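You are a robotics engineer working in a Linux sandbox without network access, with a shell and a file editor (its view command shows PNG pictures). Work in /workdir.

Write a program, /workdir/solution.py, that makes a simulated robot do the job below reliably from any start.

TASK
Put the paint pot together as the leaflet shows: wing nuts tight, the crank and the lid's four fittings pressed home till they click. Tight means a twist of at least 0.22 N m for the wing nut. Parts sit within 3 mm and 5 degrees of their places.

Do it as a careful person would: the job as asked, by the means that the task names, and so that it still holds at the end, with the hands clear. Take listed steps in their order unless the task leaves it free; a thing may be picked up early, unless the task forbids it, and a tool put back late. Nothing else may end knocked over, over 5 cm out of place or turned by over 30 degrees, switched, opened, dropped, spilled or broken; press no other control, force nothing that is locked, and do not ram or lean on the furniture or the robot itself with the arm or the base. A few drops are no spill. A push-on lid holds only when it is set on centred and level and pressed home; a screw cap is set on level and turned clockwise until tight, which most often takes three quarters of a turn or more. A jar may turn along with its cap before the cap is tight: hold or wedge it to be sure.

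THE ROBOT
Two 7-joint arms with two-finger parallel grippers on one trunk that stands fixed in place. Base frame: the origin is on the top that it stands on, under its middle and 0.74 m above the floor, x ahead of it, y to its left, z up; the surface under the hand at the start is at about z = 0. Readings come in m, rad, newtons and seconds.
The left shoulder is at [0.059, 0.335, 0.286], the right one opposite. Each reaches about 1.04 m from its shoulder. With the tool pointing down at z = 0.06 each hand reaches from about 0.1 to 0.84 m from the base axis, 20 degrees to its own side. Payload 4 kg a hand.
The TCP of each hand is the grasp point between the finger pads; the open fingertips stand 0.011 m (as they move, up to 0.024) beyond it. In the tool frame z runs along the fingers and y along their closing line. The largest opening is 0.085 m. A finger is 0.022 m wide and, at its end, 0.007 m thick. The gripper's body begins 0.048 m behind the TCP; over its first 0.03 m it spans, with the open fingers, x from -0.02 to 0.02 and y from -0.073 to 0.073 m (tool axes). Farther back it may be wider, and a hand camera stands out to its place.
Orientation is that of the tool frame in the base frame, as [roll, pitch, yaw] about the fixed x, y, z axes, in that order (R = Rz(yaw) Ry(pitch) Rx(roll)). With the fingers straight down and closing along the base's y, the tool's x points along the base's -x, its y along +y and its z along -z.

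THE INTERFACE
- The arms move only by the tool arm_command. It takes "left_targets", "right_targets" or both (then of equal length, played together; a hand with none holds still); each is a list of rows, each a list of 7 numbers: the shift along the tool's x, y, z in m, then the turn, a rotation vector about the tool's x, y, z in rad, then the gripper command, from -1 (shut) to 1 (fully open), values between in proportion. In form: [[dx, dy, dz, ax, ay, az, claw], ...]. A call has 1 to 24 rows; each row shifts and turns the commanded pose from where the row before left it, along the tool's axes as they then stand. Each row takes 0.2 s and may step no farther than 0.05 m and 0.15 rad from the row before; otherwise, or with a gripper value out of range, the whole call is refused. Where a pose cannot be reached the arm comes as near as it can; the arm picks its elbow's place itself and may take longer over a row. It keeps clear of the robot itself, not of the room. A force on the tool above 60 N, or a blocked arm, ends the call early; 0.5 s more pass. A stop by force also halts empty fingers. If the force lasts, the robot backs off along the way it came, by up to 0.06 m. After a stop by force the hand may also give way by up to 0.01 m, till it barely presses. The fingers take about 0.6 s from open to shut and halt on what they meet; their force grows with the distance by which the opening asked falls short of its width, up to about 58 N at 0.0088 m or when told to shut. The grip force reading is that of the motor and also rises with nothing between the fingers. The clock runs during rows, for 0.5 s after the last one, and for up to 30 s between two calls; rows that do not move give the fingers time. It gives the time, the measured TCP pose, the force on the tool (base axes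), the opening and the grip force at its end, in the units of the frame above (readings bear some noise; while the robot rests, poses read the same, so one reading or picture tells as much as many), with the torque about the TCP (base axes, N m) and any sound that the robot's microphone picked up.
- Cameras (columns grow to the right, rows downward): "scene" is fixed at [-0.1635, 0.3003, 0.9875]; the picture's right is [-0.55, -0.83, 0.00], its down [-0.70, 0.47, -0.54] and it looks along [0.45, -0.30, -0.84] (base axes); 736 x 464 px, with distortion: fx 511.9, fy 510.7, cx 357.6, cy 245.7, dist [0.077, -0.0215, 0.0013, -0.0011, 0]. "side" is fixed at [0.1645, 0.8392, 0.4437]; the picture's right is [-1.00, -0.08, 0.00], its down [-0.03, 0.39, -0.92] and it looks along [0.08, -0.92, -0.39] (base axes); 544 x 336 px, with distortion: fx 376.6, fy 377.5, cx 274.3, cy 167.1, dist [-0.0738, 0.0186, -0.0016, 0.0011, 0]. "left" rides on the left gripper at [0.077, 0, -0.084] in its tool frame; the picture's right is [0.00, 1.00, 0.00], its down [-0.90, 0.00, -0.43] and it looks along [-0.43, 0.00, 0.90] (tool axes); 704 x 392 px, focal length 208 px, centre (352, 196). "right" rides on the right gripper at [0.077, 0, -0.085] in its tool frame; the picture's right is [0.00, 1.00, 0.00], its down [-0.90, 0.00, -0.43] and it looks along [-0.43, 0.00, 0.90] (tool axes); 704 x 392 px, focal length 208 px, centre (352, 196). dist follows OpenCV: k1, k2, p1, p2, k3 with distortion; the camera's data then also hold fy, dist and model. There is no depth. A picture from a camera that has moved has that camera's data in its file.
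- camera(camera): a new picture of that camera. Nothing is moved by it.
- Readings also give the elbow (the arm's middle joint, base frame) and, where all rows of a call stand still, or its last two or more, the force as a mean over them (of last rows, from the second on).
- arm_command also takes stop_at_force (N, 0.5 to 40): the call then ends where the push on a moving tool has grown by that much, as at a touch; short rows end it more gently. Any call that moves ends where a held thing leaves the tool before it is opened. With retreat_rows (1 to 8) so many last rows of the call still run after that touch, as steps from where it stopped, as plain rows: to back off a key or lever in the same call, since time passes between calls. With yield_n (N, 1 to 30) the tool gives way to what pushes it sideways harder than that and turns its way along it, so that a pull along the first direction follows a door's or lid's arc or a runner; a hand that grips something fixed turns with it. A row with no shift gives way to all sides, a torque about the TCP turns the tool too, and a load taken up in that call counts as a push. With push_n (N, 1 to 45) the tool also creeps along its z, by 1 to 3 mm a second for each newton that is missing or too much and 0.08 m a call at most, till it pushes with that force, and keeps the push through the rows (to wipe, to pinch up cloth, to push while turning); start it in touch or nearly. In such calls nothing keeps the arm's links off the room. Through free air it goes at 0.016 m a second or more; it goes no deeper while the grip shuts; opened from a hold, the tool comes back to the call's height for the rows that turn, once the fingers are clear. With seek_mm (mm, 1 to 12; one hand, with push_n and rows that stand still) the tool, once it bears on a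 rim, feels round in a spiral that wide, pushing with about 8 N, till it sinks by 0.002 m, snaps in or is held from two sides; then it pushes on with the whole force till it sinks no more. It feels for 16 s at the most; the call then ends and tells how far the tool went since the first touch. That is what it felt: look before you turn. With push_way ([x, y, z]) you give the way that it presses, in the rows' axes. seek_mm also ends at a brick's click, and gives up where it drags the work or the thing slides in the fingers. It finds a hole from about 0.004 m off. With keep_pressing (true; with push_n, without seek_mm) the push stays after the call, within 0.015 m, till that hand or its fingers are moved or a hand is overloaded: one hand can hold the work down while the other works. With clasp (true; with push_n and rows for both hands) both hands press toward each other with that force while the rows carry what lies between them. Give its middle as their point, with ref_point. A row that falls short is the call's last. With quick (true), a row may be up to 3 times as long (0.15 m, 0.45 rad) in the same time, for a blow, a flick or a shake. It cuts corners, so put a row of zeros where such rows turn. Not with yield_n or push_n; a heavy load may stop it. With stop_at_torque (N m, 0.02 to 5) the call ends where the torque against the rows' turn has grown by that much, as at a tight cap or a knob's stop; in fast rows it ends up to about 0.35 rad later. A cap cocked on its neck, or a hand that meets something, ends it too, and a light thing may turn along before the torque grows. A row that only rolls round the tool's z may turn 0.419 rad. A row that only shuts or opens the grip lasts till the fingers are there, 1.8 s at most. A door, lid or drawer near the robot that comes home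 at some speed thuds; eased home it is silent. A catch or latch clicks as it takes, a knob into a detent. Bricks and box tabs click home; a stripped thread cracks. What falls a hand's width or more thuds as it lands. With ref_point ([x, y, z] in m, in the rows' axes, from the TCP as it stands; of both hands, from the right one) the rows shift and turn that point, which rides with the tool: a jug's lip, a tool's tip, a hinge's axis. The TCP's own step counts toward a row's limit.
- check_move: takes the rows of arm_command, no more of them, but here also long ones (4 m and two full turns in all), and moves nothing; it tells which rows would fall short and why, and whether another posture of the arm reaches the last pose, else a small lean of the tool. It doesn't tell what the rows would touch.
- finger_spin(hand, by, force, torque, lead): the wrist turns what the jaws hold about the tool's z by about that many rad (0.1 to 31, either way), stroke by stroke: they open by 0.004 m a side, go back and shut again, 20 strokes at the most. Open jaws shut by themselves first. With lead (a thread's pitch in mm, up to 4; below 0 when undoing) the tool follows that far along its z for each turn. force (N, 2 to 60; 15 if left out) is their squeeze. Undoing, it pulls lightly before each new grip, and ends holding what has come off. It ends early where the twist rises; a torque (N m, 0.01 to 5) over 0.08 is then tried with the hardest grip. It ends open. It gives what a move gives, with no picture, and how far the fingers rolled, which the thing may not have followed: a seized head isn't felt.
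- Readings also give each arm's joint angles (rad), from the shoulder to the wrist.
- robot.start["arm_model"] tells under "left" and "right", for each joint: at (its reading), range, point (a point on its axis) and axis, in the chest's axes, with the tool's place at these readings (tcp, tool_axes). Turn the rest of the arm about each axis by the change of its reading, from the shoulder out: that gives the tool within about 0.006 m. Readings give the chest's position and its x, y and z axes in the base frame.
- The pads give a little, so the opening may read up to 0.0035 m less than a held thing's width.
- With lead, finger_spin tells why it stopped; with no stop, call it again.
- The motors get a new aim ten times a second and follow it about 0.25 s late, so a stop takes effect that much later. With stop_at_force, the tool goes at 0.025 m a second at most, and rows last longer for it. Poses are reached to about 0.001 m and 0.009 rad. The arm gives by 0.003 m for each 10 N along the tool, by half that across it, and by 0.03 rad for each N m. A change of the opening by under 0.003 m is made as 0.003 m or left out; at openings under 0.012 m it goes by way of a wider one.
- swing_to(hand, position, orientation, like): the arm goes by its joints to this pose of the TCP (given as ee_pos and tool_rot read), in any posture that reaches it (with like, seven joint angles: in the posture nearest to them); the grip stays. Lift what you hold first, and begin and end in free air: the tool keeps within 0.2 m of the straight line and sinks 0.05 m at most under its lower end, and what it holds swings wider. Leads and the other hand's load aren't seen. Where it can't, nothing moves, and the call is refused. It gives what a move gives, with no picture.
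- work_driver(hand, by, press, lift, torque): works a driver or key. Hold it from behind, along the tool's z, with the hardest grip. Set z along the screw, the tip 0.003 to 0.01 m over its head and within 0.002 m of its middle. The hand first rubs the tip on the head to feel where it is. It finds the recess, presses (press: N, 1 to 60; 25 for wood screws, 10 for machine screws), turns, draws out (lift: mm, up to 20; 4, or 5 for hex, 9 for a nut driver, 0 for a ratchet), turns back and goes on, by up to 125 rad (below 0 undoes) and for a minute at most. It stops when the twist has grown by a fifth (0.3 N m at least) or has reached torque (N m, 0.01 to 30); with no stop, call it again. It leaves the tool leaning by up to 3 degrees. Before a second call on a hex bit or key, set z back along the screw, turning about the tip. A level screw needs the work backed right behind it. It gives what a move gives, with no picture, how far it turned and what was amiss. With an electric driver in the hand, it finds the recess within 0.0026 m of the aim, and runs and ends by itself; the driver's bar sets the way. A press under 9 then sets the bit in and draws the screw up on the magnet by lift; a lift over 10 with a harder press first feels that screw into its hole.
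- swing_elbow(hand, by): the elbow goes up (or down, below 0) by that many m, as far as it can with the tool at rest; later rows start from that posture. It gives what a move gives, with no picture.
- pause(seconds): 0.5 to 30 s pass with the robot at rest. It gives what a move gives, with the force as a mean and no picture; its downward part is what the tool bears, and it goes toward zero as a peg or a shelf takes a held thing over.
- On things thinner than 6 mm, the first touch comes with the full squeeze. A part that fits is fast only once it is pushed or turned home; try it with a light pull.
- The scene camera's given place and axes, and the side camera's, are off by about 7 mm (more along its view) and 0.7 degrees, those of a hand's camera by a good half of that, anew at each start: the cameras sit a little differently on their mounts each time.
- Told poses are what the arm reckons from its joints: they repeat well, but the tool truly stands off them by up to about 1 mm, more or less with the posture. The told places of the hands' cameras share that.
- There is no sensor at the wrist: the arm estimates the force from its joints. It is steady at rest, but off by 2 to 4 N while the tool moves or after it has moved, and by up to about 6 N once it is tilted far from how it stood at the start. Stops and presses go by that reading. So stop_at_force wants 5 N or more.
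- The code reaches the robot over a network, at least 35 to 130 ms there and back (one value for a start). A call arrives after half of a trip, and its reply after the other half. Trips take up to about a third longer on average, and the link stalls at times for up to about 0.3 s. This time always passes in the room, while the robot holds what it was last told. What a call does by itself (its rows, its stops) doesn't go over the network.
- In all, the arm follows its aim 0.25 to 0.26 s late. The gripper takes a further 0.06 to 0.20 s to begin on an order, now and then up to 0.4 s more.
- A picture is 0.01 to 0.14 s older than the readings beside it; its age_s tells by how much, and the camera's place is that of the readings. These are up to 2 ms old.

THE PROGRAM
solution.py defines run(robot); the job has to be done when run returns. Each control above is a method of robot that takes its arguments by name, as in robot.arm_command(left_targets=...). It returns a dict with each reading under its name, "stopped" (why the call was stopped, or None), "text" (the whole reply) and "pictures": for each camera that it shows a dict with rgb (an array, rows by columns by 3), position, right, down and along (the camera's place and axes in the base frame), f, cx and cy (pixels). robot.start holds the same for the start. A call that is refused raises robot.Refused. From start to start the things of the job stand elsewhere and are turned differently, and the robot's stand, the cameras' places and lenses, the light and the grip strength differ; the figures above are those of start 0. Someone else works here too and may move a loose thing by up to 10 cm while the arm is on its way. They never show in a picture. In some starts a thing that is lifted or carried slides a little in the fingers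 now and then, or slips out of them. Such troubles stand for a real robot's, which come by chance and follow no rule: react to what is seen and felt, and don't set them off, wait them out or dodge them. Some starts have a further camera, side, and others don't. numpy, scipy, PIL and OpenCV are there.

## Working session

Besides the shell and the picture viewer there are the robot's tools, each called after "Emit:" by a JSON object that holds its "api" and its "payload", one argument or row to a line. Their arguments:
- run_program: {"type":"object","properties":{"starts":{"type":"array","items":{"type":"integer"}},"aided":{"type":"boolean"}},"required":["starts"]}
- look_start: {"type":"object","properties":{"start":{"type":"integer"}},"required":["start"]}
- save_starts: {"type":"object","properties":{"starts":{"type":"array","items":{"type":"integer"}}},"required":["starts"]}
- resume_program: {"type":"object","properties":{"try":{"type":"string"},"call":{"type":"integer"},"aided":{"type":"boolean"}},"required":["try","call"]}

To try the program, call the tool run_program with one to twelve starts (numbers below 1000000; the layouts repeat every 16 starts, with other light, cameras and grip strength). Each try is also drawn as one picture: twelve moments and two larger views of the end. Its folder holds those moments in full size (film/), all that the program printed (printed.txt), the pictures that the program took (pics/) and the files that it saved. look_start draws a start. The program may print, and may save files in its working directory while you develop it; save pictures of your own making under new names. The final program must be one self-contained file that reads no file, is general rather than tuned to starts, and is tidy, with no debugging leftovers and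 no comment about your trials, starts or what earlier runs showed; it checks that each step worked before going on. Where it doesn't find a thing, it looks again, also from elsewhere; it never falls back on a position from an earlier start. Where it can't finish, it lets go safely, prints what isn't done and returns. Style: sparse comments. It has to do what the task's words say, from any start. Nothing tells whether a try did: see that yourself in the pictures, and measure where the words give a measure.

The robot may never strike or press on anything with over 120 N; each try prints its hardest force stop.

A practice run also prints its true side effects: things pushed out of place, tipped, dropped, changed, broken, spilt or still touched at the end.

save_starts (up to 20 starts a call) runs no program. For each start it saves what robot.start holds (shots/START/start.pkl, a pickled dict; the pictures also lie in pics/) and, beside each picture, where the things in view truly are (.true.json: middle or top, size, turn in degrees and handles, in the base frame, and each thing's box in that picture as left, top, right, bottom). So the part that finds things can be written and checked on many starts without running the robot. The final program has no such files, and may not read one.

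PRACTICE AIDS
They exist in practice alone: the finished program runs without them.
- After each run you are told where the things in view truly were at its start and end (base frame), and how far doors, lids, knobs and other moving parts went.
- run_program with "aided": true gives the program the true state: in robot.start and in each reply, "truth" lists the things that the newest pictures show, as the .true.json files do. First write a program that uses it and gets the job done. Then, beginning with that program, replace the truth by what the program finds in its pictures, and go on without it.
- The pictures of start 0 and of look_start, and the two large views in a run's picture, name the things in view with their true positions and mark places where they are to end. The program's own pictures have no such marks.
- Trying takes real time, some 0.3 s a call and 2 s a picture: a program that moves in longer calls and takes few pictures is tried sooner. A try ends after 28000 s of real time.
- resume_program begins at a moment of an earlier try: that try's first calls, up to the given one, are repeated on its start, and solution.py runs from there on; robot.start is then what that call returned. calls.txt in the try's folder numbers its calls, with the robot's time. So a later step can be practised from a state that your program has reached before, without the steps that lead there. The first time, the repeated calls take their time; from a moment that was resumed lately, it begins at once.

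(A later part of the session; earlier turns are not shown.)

View /workdir/tmp/a.png

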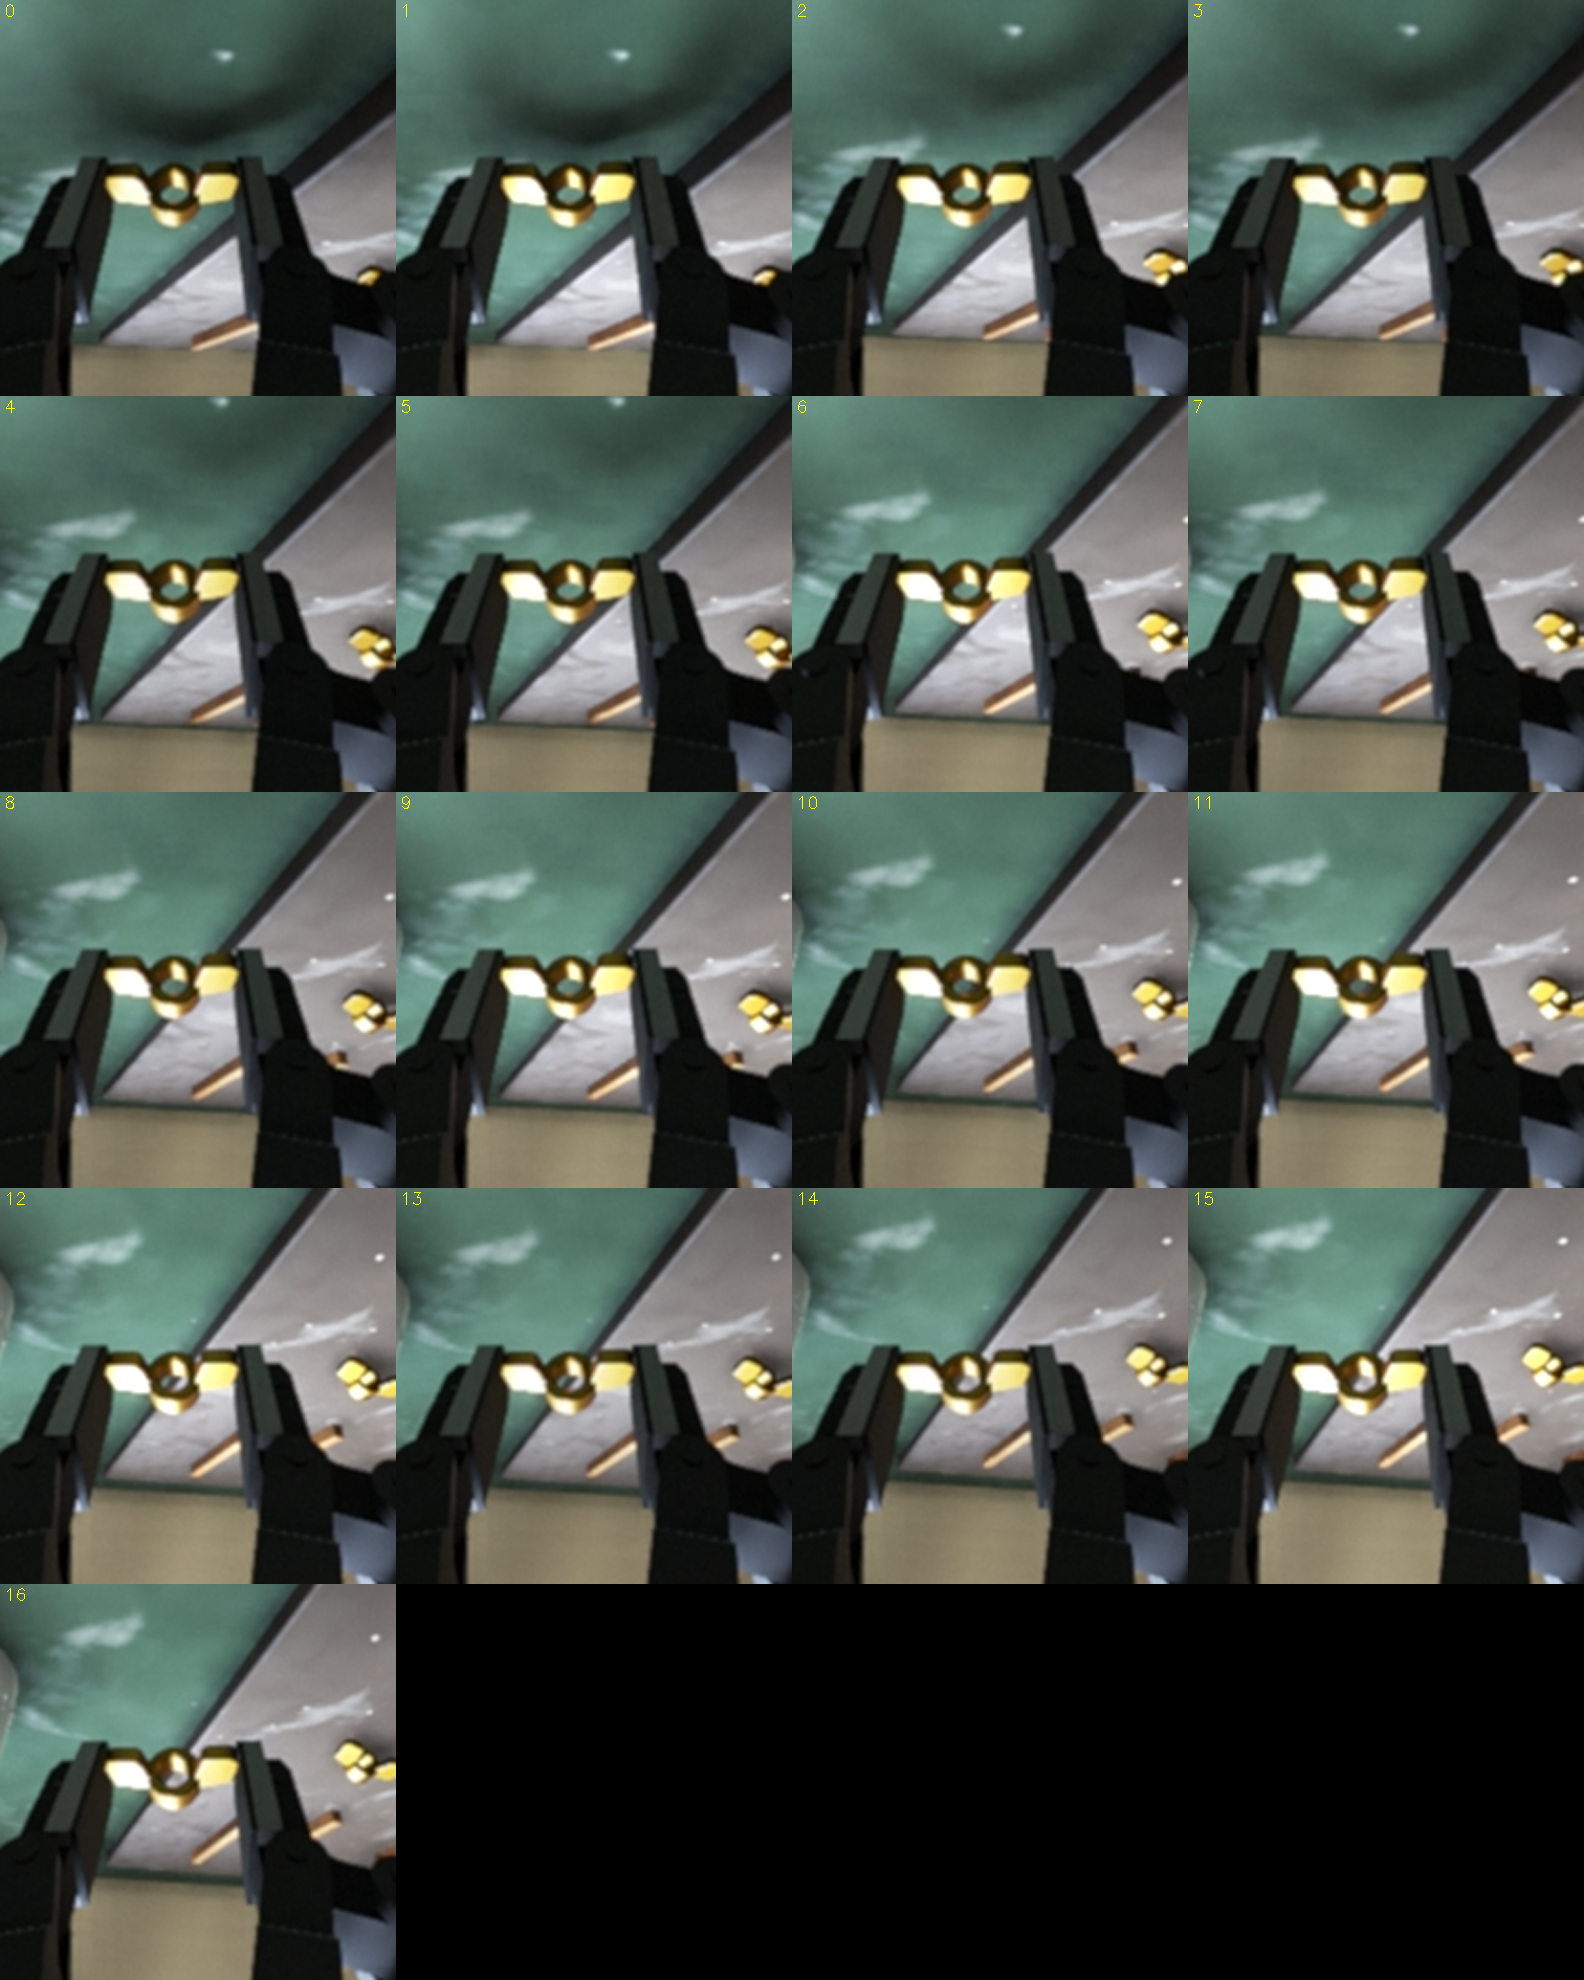

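```bash
cd /workdir; ls; ls src tmp runs; cat build.sh
```

```text
__pycache__
build.sh
dev.py
m1.py
m2.py
meas.py
pics
runs
shots
solution.py
src
start0
tmp
tools.py
runs:
002_start0
003_start0
004_start0
005_start0
006_start0
007_start0
008_start0
009_start0
010_start0
010_start1
010_start2
010_start3
010_start4
010_start5
011_start0
012_start0
013_start0
014_start0
015_start0
016_start0
017_start0
018_start0
019_start0
020_start0

src:
a_geometry.py
b_models.py
d_arm.py
d_plan.py

tmp:
a.png
b.png
cam0.pkl
dry.py
e1.py
exp_base.py
m0.png
m1.png
m2.png
m3.png
sh.py
t.py
v.py
v2.py
#!/bin/bash
# build.sh [extra.py] : dev build (with debug lines); build.sh final : tidy build
cd /workdir
if [ "$1" = final ]; then cat src/[a-e]_*.py | grep -v '#DEBUG' > solution.py
else cat src/[a-e]_*.py "$@" > solution.py; fi
python3 -m py_compile solution.py && wc -l solution.py
```

```bash
cd /workdir; cat src/a_geometry.py src/b_models.py
```

```text
"""Puts the paint pot together in the order of the leaflet."""
from functools import lru_cache
from itertools import product
from types import SimpleNamespace

import cv2
import numpy as np
from scipy.spatial.transform import Rotation

MM = 0.001
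DEG = np.pi / 180
X, Y, Z = range(3)
UP = np.array([0.0, 0.0, 1.0])
norm, inv = np.linalg.norm, np.linalg.inv


class Setback(Exception):
    """A step went wrong in a way that another try may mend."""


# ---------------------------------------------------------------- geometry

def shift(offset):
    offset = np.asarray(offset, float)
    pose = np.tile(np.eye(4), offset.shape[:-1] + (1, 1))
    pose[..., :3, 3] = offset
    return pose


def rise(height):
    return shift(np.multiply.outer(height, UP))


def spin(axis, angle):
    angle = np.asarray(angle, float)
    pose = np.tile(np.eye(4), angle.shape + (1, 1))
    i, j = (axis + 1) % 3, (axis + 2) % 3
    pose[..., i, i] = pose[..., j, j] = np.cos(angle)
    pose[..., j, i], pose[..., i, j] = np.sin(angle), -np.sin(angle)
    return pose


def screw(step):
    """The pose of a shift (first three numbers) and a rotation vector (last three)."""
    pose = shift(step[:3])
    pose[:3, :3] = Rotation.from_rotvec(step[3:]).as_matrix()
    return pose


def unscrew(pose):
    return np.r_[pose[:3, 3], Rotation.from_matrix(pose[:3, :3]).as_rotvec()]


def apply(pose, points):
    return points @ np.swapaxes(pose[..., :3, :3], -1, -2) + pose[..., None, :3, 3]


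def between(start, end, count):
    step = unscrew(inv(start) @ end)
    return np.array([start @ screw(step * share) for share in np.linspace(0, 1, count)])


def aimed(origin, direction):
    """A pose at origin whose z points along direction."""
    x, y, z = direction
    return shift(origin) @ spin(Z, np.arctan2(y, x)) @ spin(Y, np.arctan2(np.hypot(x, y), z))


def heading(pose):
    return np.arctan2(pose[1, 0], pose[0, 0])


def lean(pose):
    return np.arccos(np.clip(pose[..., 2, 2], -1, 1))


def wrap(angle):
    return (angle + np.pi) % (2 * np.pi) - np.pi


def circle(count):
    return np.arange(count) * 2 * np.pi / count


class Piece:
    """A prism of one tone, round (outline: radius) or convex, perhaps bored. Sizes in mm."""

    def __init__(self, tone, outline, bottom, top, at=(0, 0), bore=0, frame=np.eye(4)):
        self.tone, self.bore, self.half = tone, bore * MM, (top - bottom) / 2 * MM
        self.frame = frame @ shift(np.r_[at, (bottom + top) / 2] * MM)
        self.inverse = inv(self.frame)
        self.round = np.isscalar(outline)
        if self.round:
            self.radius = outline * MM
            angles = circle(24 if outline < 12 else 64)
            rim = self.radius * np.c_[np.cos(angles), np.sin(angles)]
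        else:
            rim = np.array(outline) * MM
            sides = np.roll(rim, -1, 0) - rim
            self.normals = sides[:, ::-1] * [1, -1] / norm(sides, axis=1)[:, None]
            self.offsets = (self.normals * rim).sum(1)
        self.corners = apply(self.frame, np.array(
            [(x, y, z) for z in (-self.half, self.half) for x, y in rim]))
        self.middle = self.corners.mean(0)
        self.reach = norm(self.corners - self.middle, axis=1).max()

    def distance(self, points):
        local = apply(self.inverse, points)
        if self.round:
            radial = np.hypot(local[:, 0], local[:, 1])
            side = radial - self.radius
            if self.bore:
                side = np.maximum(side, self.bore - radial)
        else:
            side = (local[:, :2] @ self.normals.T - self.offsets).max(1)
        cap = np.abs(local[:, 2]) - self.half
        return (np.hypot(np.maximum(side, 0), np.maximum(cap, 0))
                + np.minimum(np.maximum(side, cap), 0))

    def skin(self):
        rims = self.corners.reshape(2, -1, 3)[:, ::2 if self.round else 1]
        return np.linspace(rims[0], rims[1], 2 + int(self.half / 0.008)).reshape(-1, 3)


def box(tone, x, y, z, **options):
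    return Piece(tone, [(x[0], y[0]), (x[1], y[0]), (x[1], y[1]), (x[0], y[1])], *z, **options)


def rod(start, end, radius):
    line = np.subtract(end, start)
    return Piece(None, radius / MM, 0, norm(line) / MM, frame=aimed(start, line))


class Body:
    """Pieces that move together. Its pose is None while it isn't known where it is."""

    def __init__(self, name, pieces, pose=None):
        self.name, self.pieces, self.pose = name, pieces, pose
        self.corners = np.vstack([piece.corners for piece in pieces])
        self.middle = (self.corners.min(0) + self.corners.max(0)) / 2
        self.reach = norm(self.corners - self.middle, axis=1).max()

    def centre(self, pose=None):
        return apply(self.pose if pose is None else pose, self.middle[None])[0]


def distances(bodies, points, radii=0.0, limit=0.05):
    """Room between spheres and the nearest of the bodies, up to limit."""
    flat = points.reshape(-1, 3)
    radii = np.broadcast_to(radii, points.shape[:-1]).ravel()
    room = np.full(len(flat), limit)
    low, high = flat.min(0), flat.max(0)
    slack = radii.max() + limit
    for body in bodies:
        centre = body.centre()
        if norm(centre - np.clip(centre, low, high)) > body.reach + slack:
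            continue
        local = apply(inv(body.pose), flat)
        square = (local * local).sum(1)
        for piece in body.pieces:
            apart = square - 2 * local @ piece.middle + piece.middle @ piece.middle
            near = np.flatnonzero(apart < (piece.reach + radii + limit) ** 2)
            if len(near):
                room[near] = np.minimum(room[near], piece.distance(local[near]) - radii[near])
    return room.reshape(points.shape[:-1])


# ---------------------------------------------------------------- the things (sizes in mm)

STUDS = [76 * np.array([np.cos(a * DEG), np.sin(a * DEG)]) for a in (180, 55, -55)]
PORTS = {"black": (46, 0), "white": (-1.6, 44), "red": (-36.2, 25), "blue": (-23, -39.8)}
WING = [(6.6, 2), (17, 6), (18.6, 18), (16.2, 21.5), (9, 21.5), (6.3, 12)]
BOARD_TOP = 0.012


class Part(Body):
    """A loose thing. Its origin is the middle of its underside as it stands in the pot.

    A hold is a point between the pads, a width, a closing direction about the part's z, and how
    far the two contacts lie to either side of the closing line. Marks are holes that show.
    """

    def __init__(self, name, pieces, holds=(), marks=(), round_=True):
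        super().__init__(name, pieces)
        self.holds, self.marks, self.round = holds, marks, round_
        self.skin = np.vstack([piece.skin() for piece in pieces])
        self.seat = None


def hole(radius, height, at=(0, 0)):
    return Piece("hole", radius, height - 0.01, height, at)


def across(height, width):
    return [((0, 0, height), width, a, 0) for a in circle(24)]


def by_wall(radius, height, width):
    return [((radius * np.cos(a), radius * np.sin(a), height), width, a + turn, 0)
            for a in circle(24) for turn in (0, np.pi)]


def both_ways(point, width, skews=(0,)):
    return [(point, width * np.cos(a * DEG), a * DEG + turn, max(width / 2 * np.sin(abs(a) * DEG) - 1.5, 0))
            for a in skews for turn in (0, np.pi)]


def make_parts():
    pot = Part("pot", [Piece("grey", 88, 94, 100, bore=57.5), Piece("red", 62, 10, 94, bore=57.5),
                       Piece("black", 72, 0, 10)] + [Piece("steel", 4, 100, 132, at) for at in STUDS],
               round_=False)
    lid = Part("lid", [Piece("grey", 88, 0, 6), Piece("grey", 15, 6, 36, bore=4.3)]
               + [Piece(tone, 9, 6, 15.5, at, 4.4) for tone, at in PORTS.items()],
               across(28, 30), [hole(4.5, 6, at) for at in STUDS], round_=False)
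    parts = [
        pot, lid,
        Part("liner", [Piece("white", 55, 0, 97, bore=51)], by_wall(53, 93, 4)),
        Part("stirrer", [Piece("black", 30, 0, 12, bore=27), Piece("steel", 4, 0, 154)], across(144, 8)),
        Part("gasket", [Piece("blue", 67, 0, 6, bore=55)], by_wall(61, 3, 12)),
        Part("tube", [Piece("steel", 4, 0, 90), Piece("white", 9, 90, 108), Piece("steel", 5, 108, 120)],
             across(101, 18)),
        Part("coupler", [Piece("brass", 4, 0, 12), Piece("blue", 9, 12, 30), Piece("brass", 5, 30, 42)],
             across(24, 18)),
        Part("valve", [Piece("brass", 4, 0, 12), Piece("brass", 6.7, 12, 27), Piece("red", 8.5, 27, 38)],
             across(32, 17)),
        Part("gauge", [Piece("brass", 4, 0, 12), Piece("brass", 7, 12, 24), Piece("black", 20, 24, 40),
                       Piece("white", 18.4, 39.9, 40.1)], across(33, 40)),
        Part("crank", [Piece("black", 10, 0, 19), box("black", (0, 43), (-6.3, 6.3), (12, 18.5)),
                       Piece("wood", 8, 18.5, 42, (36, 0))],
             both_ways((36, 0, 33), 16), round_=False),
    ]
    for number in (1, 2, 3):
        parts.append(Part(f"washer {number}", [Piece("white", 11, 0, 4, bore=4.5)], across(2, 22)))
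        wings = [Piece("brass", WING, -1.5, 1.5, frame=spin(Z, a) @ spin(X, np.pi / 2)) for a in (0, np.pi)]
        parts.append(Part(f"nut {number}", [Piece("brass", 7.7, 0, 10, bore=4), *wings],
                          both_ways((0, 0, 17.5), 37.2, (0, 10, -10, 19, -19)), round_=False))
    return {part.name: part for part in parts}


def make_bench():
    """The board with its holders and what stands round it, from where the pot first stands."""
    holders = [box("wood", (66.5, 103.5), (-358.5, -321.5), (12, 61)),
               box("wood", (-38, 138), (367, 403), (12, 28)),
               box("wood", (-115, -95), (342, 350), (12, 34)), Piece("wood", 3.3, 12, 28, (-105, 382))]
    for y in (150, 205, 260):
        holders += [Piece("wood", 3.3, 12, 22, (-70, y)), Piece("wood", 7, 12, 21, (-125, y)),
                    Piece("wood", 3.3, 21, 28, (-125, y))]
    holders += [box("wood", (x - 4, x + 4), (-400, -260), (12, 22)) for x in (-100, -40)]
    holders += [box("wood", (0, 120), (y - 4, y + 4), (12, 22)) for y in (180, 280)]
    slope = shift([0.186, 0, 0.012]) @ spin(Y, 36 * DEG)
    return Body("bench", holders + [
        box(None, (-170, 390), (-505, 475), (-50, 12)),
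        box(None, (0, 300), (-212, 212), (0, 330), frame=slope),
        box(None, (370, 900), (-1000, 1000), (0, 60)),
        box(None, (415, 900), (-1000, 1000), (0, 1500)),
        box(None, (-900, 900), (-900, -560), (0, 1500))])


def make_stand():
    pieces = [box(None, (-1000, 1000), (-1000, 1000), (-100, 0)), Piece(None, 52, 0, 110),
              box(None, (-95, 85), (-40, 40), (95, 155)), rod((0.012, 0, 0.1), (-0.176, 0, 0.8), 0.035)]
    return Body("stand", pieces + [Piece(None, 55, 0, 345, (60, y)) for y in (330, -330)], np.eye(4))
```

```bash
cd /workdir; cat src/d_arm.py src/d_plan.py
```

```text
# ---------------------------------------------------------------- the arms

LINKS = 0.4208, 0.3143, 0.3095
LIMITS = np.array([3.05, 2.2, 3.05, 2.53, 3.05, 2.04, 3.05])
SWIVELS = np.repeat([0, 15, -15, 30, -30, 50, -50, 70, -70], 2) * DEG
WRIST_SIDES = np.tile([1, -1], len(SWIVELS) // 2)
WIDEST = 0.0853
DOWN = spin(Y, np.pi)
LENS = shift([0.077, 0, -0.0845]) @ spin(Y, -25.5 * DEG)


def fingertip(gap):
    """How far the fingertips stand beyond the TCP."""
    return np.sqrt(0.0575 ** 2 - (gap / 2 - 0.0057) ** 2) - 0.033


@lru_cache(maxsize=None)
def hand_spheres(gap_mm):
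    """The hand, with camera and wrist, as centres and radii in the tool frame."""
    inner, tip = gap_mm / 2, fingertip(gap_mm * MM) / MM
    knuckle = inner + 25.5, tip - 51
    finger = [(x, inner + 3.75, tip - z, 3.75) for x in (-7.2, -2.4, 2.4, 7.2)
              for z in range(4, 35, 5)]
    finger += [(x, inner + y, tip, 0) for x in (-11, 11) for y in (0, 7.5)]
    for start, end, xs, radius in (((inner + 8, tip - 34), knuckle, (-6, 6), 7.5),
                                   (knuckle, (62, -63.5 - 0.28 * gap_mm), (-6, 6), 8),
                                   ((inner + 7.5, tip - 44.5), (13, -77.5), (-13, 0, 13), 6.5)):
        finger += [(x, y, z, radius) for x in xs for y, z in np.linspace(start, end, 4)]
    rest = [(0, y, -81, 20) for y in (-25, 0, 25)]
    rest += [(26 * np.cos(a), 26 * np.sin(a), -90, 13) for a in circle(8)]
    rest += [(0, 0, -112, 40), (0, 0, -135, 40), (-46, 0, -92, 18), (-46, 0, -112, 18)]
    rest += [(82, 0, -94, 23), (55, 0, -100, 15)] + [(68, y, -160, 25) for y in (-28, 0, 28)]
    rest += [(0, 0, z, 52) for z in (-175, -210, -245, -280)]
    spheres = np.vstack([finger, np.array(finger) * [1, -1, 1, 1], rest]) * MM
    return spheres[:, :3], spheres[:, 3]


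def tip_room(bodies, tools, gap):
    corners = np.array(list(product((-0.011, 0.011), (-gap / 2, gap / 2), [fingertip(gap)])))
    return distances(bodies, apply(tools, corners), limit=0.004).min(-1)


def hand_room(bodies, tools, gap, limit=0.05):
    centres, radii = hand_spheres(round(gap / MM))
    return distances(bodies, apply(tools, centres), radii, limit).min(-1)


class Arm:
    def __init__(self, cell, name):
        self.cell, self.name = cell, name
        self.side = 1 if name == "left" else -1
        self.signs = np.array([-1, 1, 1, 1, 1, 1, 1] if name == "left" else [1, 1, -1, 1, -1, 1, -1])
        self.shoulder = np.array([0.06, 0.33 * self.side, 0.286])
        self.claw = 1.0
        self.load = self.grip = None

    def reading(self, what):
        return np.array(self.cell.state[f"{self.name}_{what}"])

    @property
    def joints(self):
        return self.reading("joint angles") * self.signs

    @property
    def gap(self):
        return float(self.reading("finger_gap"))

    @property
    def tool(self):
        pose = shift(self.reading("ee_pos"))
        pose[:3, :3] = Rotation.from_euler("xyz", self.reading("tool_rot")).as_matrix()
        return pose

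    def forward(self, joints):
        """Elbow, wrist and tool pose."""
        q = np.moveaxis(joints, -1, 0)
        elbow = shift(self.shoulder) @ spin(Z, q[0]) @ spin(Y, q[1]) @ rise(LINKS[0])
        wrist = elbow @ spin(Z, q[2]) @ spin(Y, q[3]) @ rise(LINKS[1])
        tool = wrist @ spin(Z, q[4]) @ spin(Y, q[5]) @ spin(Z, q[6] + np.pi) @ rise(LINKS[2])
        return elbow[..., :3, 3], wrist[..., :3, 3], tool

    def solve(self, tools):
        """Joint angles for each elbow swivel and wrist side (first axis) and each tool pose."""
        wrist = tools[:, :3, 3] - LINKS[2] * tools[:, :3, 2] - self.shoulder
        span = norm(wrist, axis=1)[:, None]
        along = wrist / span
        upward = UP - along * along[:, 2:]
        upward /= norm(upward, axis=1)[:, None]
        foot = np.minimum((LINKS[0] ** 2 - LINKS[1] ** 2 + span ** 2) / (2 * span), LINKS[0])
        swivel = SWIVELS[:, None, None]
        elbow = foot * along + np.sqrt(LINKS[0] ** 2 - foot ** 2) * (
            np.cos(swivel) * upward + np.sin(swivel) * np.cross(along, upward))
        side = np.where((elbow * wrist)[..., :2].sum(-1) < 0, -1, 1)
        q1 = np.arctan2(side * elbow[..., 1], side * elbow[..., 0])
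        q2 = side * np.arctan2(np.hypot(elbow[..., 0], elbow[..., 1]), elbow[..., 2])
        upper = spin(Z, q1) @ spin(Y, q2)
        fore = ((wrist - elbow)[..., None, :] @ upper[..., :3, :3])[..., 0, :]
        q3 = np.arctan2(fore[..., 1], fore[..., 0])
        q4 = np.arctan2(np.hypot(fore[..., 0], fore[..., 1]), fore[..., 2])
        left = np.swapaxes(upper @ spin(Z, q3) @ spin(Y, q4), -1, -2)[..., :3, :3] @ tools[:, :3, :3]
        side = WRIST_SIDES[:, None]
        q5 = np.arctan2(side * left[..., 1, 2], side * left[..., 0, 2])
        q6 = side * np.arccos(np.clip(left[..., 2, 2], -1, 1))
        q7 = np.arctan2(-side * left[..., 2, 1], side * left[..., 2, 0])
        joints = np.stack([q1, q2, q3, q4, q5, q6, q7], -1)
        joints[:, span[:, 0] > LINKS[0] + LINKS[1] - 0.015] = 9
        return joints

    def as_body(self):
        elbow, wrist, tool = self.forward(self.joints)
        hand = box(None, (-60, 105), (-75, 75), (-190, 25), frame=tool)
        return Body(self.name, [rod(self.shoulder, elbow + 0.15 * (elbow - self.shoulder), 0.07),
                                rod(elbow, wrist + 0.2 * (wrist - elbow), 0.065),
                                rod(wrist, tool[:3, 3] - 0.1 * tool[:3, 2], 0.055), hand], np.eye(4))

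    def link_room(self, bodies, joints):
        elbow, wrist, tool = self.forward(joints)
        upper = np.linspace(0.45 * self.shoulder + 0.55 * elbow, elbow, 3, axis=-2)
        fore = np.linspace(elbow, wrist, 5, axis=-2)[..., 1:, :]
        hand = apply(tool, np.array([[0, 0, -0.02], [0.03, 0, -0.1], [0.02, 0, -0.18]]))
        folded = norm(upper[..., None, :] - hand[..., None, :, :], axis=-1).min((-1, -2)) - 0.15
        return np.minimum(distances(bodies, np.concatenate([upper, fore], -2), 0.066).min(-1), folded)

    def posture(self, paths, costs=0.0):
        """Picks the tool path, and the posture at its start, that the arm follows most easily."""
        paths = np.asarray(paths)
        joints = self.solve(paths.reshape(-1, 4, 4)).reshape(len(SWIVELS), *paths.shape[:2], 7)
        spare = (LIMITS - np.abs(joints)).min((2, 3))
        jumps = np.abs(np.diff(joints, axis=2)).max((2, 3), initial=0)
        cost = (costs + (np.abs(SWIVELS) + 0.3 * (WRIST_SIDES < 0))[:, None]
                + 3 * np.maximum(0.5 - spare, 0) + 4 * np.maximum(0.45 - np.abs(joints[..., 5]).min(2), 0)
                + 0.15 * np.abs(joints[..., 4]).max(2) + 0.15 * np.abs(joints[:, :, 0] - self.joints).max(2))
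        usable = np.argwhere((spare > 0.12) & (jumps < 0.7))
        usable = usable[np.argsort(cost[tuple(usable.T)])]
        for first in range(0, len(usable), 30):
            batch = usable[first:first + 30]
            room = self.link_room(self.cell.obstacles(self), joints[tuple(batch.T)]).min(1)
            for option, index in batch[room > 0.02][:1]:
                return SimpleNamespace(arm=self, cost=cost[option, index], index=index,
                                       joints=joints[option, index, 0], path=paths[index])
        return None

    def room(self, joints):
        bodies = self.cell.obstacles(self)
        tools = self.forward(joints)[2]
        room = np.minimum(self.link_room(bodies, joints), hand_room(bodies, tools, self.gap))
        if self.load:
            room = np.minimum(room, distances(bodies, apply(tools @ self.grip, self.load.skin)).min(-1))
        return room

    def route(self, goal, margin=0.025):
        """Postures that lead to the goal, in swings that touch nothing."""
        start = self.joints
        ends = self.forward(np.array([start, goal]))[2]
        end_room = self.room(np.array([start, goal]))

        def free(a, b):
            joints = np.linspace(a, b, int(np.abs(b - a) @ [40, 40, 30, 30, 20, 20, 8]) + 2)
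            track = self.forward(joints)[2][:, :3, 3]
            if (norm(track - np.linspace(track[0], track[-1], len(track)), axis=1).max() > 0.17
                    or track[:, 2].min() < min(track[0, 2], track[-1, 2]) - 0.04):
                return False
            near_ends = end_room - 0.002 + 0.1 * norm(track[:, None] - ends[:, :3, 3], axis=2)
            return (self.room(joints) >= np.minimum(margin, near_ends.min(1))).all()

        if end_room[1] < 0.003:
            return None
        if free(start, goal):
            return [goal]
        lifted = []
        for joints, tool in zip((start, goal), ends):
            options = self.solve(rise([0.04, 0.1, 0.18, 0.26]) @ tool)
            nearest = np.abs(options - joints).sum(2).argmin(0)
            lifted.append([q for q in options[nearest, range(4)] if (np.abs(q) < LIMITS - 0.05).all()])
        vias = [[q] for q in lifted[0] + lifted[1]] + [list(pair) for pair in product(*lifted)]
        vias.sort(key=lambda via: np.abs(np.diff([start, *via, goal], axis=0)).max(1).sum() + len(via))
        middles = (start + goal) / 2 + self.cell.random.normal(size=(100, 7)) * 0.4
        middles = middles[(np.abs(middles) < LIMITS - 0.1).all(1) & (middles[:, 3] > 0.3)]
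        for middle in middles[self.room(middles) > 0.045]:
            vias += [[middle], lifted[0][1:2] + [middle] + lifted[1][1:2]]
        for via in vias:
            if all(map(free, [start, *via], [*via, goal])):
                return via + [goal]
        return None

    def order(self, control, **arguments):
        reply = self.cell.state = getattr(self.cell.robot, control)(**arguments)
        return reply

    def travel(self, posture):
        """Goes through free air to a planned posture."""
        for _ in range(4):
            route = self.route(posture.joints)
            if route is None:
                break
            try:
                for joints in route:
                    tool = self.forward(joints)[2]
                    reply = self.order(
                        "swing_to", hand=self.name, position=tool[:3, 3].tolist(),
                        orientation=Rotation.from_matrix(tool[:3, :3]).as_euler("xyz").tolist(),
                        like=(joints * self.signs).tolist())
                    if reply["stopped"]:
                        raise Setback(f"the {self.name} arm was stopped: {reply['stopped']}")
                return
            except self.cell.robot.Refused as refusal:
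                print("REFUSED", refusal)  #DEBUG
                self.line(rise(0.03) @ self.tool)
        raise Setback(f"no free way for the {self.name} arm")

    def rows(self, rows, **options):
        for first in range(0, len(rows), 24):
            batch = [[*map(float, row), self.claw] for row in rows[first:first + 24]]
            reply = self.order("arm_command", **{f"{self.name}_targets": batch}, **options)
            if reply["stopped"]:
                break
        return reply

    def line(self, goal, step=0.03, **options):
        """Moves the tool straight to a pose; tells why it stopped early, if it did."""
        whole = unscrew(inv(self.tool) @ goal)
        path = between(self.tool, goal, int(max(norm(whole[:3]) / step, norm(whole[3:]) / 0.12)) + 2)
        return self.rows([unscrew(inv(a) @ b) for a, b in zip(path, path[1:])], **options)["stopped"]

    def settle(self, goal, step=0.03):
        for _ in range(3):
            stopped = self.line(goal, step)
            miss = unscrew(inv(self.tool) @ goal)
            if stopped or norm(miss[:3]) > 0.01:
                raise Setback(f"the {self.name} hand fell short: {stopped}")
            if norm(miss[:3]) < 0.0005 and norm(miss[3:]) < 0.008:
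                break

    def open_to(self, gap):
        self.claw = float(np.clip(2 * gap / WIDEST - 1, -1, 1))
        self.rows([np.zeros(6)])


# ---------------------------------------------------------------- choosing grasps

PAD_SPOTS = np.array(list(product((0, 3, -3, 5.5, -5.5, 7.5, -7.5), (13, 10, 7, 5, 3.5, 2.2))))
STEEPEST = 62 * DEG


def tilt(tools):
    return np.arccos(np.clip(-tools[..., 2, 2], -1, 1))


def grasps_at(cell, part, hold, target, arm):
    """The best places on the pads for a hold, each with an opening and a way in."""
    others = cell.obstacles(arm, without=[part])
    sideways, depth = PAD_SPOTS.T
    grasps = hold.frame @ shift(np.c_[-sideways, 0 * depth, depth] * MM - fingertip(hold.width) * UP)
    margin = np.minimum(11 - np.abs(sideways) - abs(hold.spread * np.cos(hold.pitch)),
                        depth - abs(hold.spread * np.sin(hold.pitch)))
    floor = tip_room(others, part.pose @ grasps, hold.width)
    seated = tip_room(others, rise(target.early) @ target.seats[::3, None] @ grasps, hold.width).max(0)
    costs = 4 / np.maximum(margin, 0.1) + np.abs(sideways) / 60 + 0.5 / depth + 0.2 * (floor < 0.001)
    fit = np.flatnonzero((margin > 1) & (floor > -0.0005) & (seated > 0.0005))
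    fit = fit[np.argsort(costs[fit])][:12]
    if not len(fit):
        return []
    tools = part.pose @ grasps[fit]
    options = []
    ways = [UP] if tilt(tools[0]) < 0.2 else [UP, -tools[0, :3, 2]]
    for (detour, way), side in product(enumerate(ways), (0.008, 0.004)):
        opening = hold.width + 2 * side
        paths = shift(np.outer([0.085, 0.06, 0.04, 0.02, 0.007, 0], way)) @ tools[:, None]
        room = hand_room(others, paths, opening, 0.007)
        own = hand_room([part], paths[:, 3:], opening, 0.002).min(1)
        spare = room[:, :-1].min(1)
        cost = costs[fit] + 200 * np.maximum(0.006 - spare, 0) + 60 * (0.008 - side) + 0.3 * detour
        for k in np.flatnonzero((room[:, -1] > -0.0005) & (own > 0.001) & (spare > 0.0025)):
            options.append(SimpleNamespace(cost=cost[k], grasp=grasps[fit[k]], width=hold.width, opening=opening,
                                           path=paths[k, [0, 2, 5]], touch=floor[fit[k]] < 0.001))
        if options and spare.max() > 0.005:
            break
    return sorted(options, key=lambda option: option.cost)[:3]


def release_at(cell, part, grasp, width, target, arm):
    """The best way to set a held part on one of the target's seats."""
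    paths = rise(np.linspace(target.hover, target.early, 4)) @ (target.seats @ grasp)[:, None]
    costs = np.zeros(len(paths)) + target.costs
    free = np.flatnonzero((np.abs(arm.solve(paths[:, -1])) < LIMITS - 0.12).all(2).any(0))
    others = cell.obstacles(arm, without=[part])
    for gap in (width + 0.006, width):
        if not len(free):
            return None
        room = hand_room(others, np.concatenate([paths[free], rise(0.005) @ paths[free, -1:]], 1), gap, 0.007)
        spare = np.delete(room, 3, 1).min(1)
        costs[free] += 100 * np.maximum(0.006 - spare, 0)
        free = free[(room[:, 3] > 0.0005) & (spare > 0.0025)]
    posture = arm.posture(paths[free], costs[free]) if len(free) else None
    if posture:
        posture.seat = target.seats[free[posture.index]]
    return posture


def plan_move(cell, part, target, enough=0.0):
    """An arm and a grasp that take the part from where it is to the target, or None."""
    pitches = circle(24)
    frames = np.array([shift(np.array(point) * MM) @ spin(Z, angle - np.pi / 2) @ DOWN
                       for point, _, angle, _ in part.holds])
    frames = (frames[:, None] @ spin(Y, pitches)).reshape(-1, 4, 4)
    taken, put = part.pose @ frames, target.seats[0] @ frames
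    skew = np.abs(taken[:, 2, 1])
    costs = 0.9 * (tilt(taken) ** 2 + tilt(put) ** 2) + 5 * skew
    usable = np.flatnonzero((tilt(taken) < STEEPEST) & (tilt(put) < STEEPEST + 0.3) & (skew < 0.45))
    best = None
    for arm in sorted(cell.arms, key=lambda arm: norm(arm.shoulder - part.centre())) if len(usable) else ():
        reached = (np.abs(arm.solve(taken[usable] @ rise(-0.01))) < LIMITS - 0.1).all(2).any(0)
        for k in sorted(usable[reached], key=costs.__getitem__):
            if best and (best.cost < costs[k] + 1.2 or best.cost < enough):
                break
            _, width, _, spread = part.holds[k // 24]
            hold = SimpleNamespace(frame=frames[k], width=width * MM, spread=spread, pitch=pitches[k % 24])
            for option in grasps_at(cell, part, hold, target, arm):
                option.cost += costs[k]
                pick = None if best and option.cost + 0.4 > best.cost else arm.posture([option.path])
                if pick is None:
                    break
                place = release_at(cell, part, option.grasp, option.width, target, arm)
                if place:
                    option.cost += pick.cost + place.cost
                    if best is None or option.cost < best.cost:
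                        best = SimpleNamespace(**vars(option), arm=arm, pick=pick, place=place)
                    break
    return best
```

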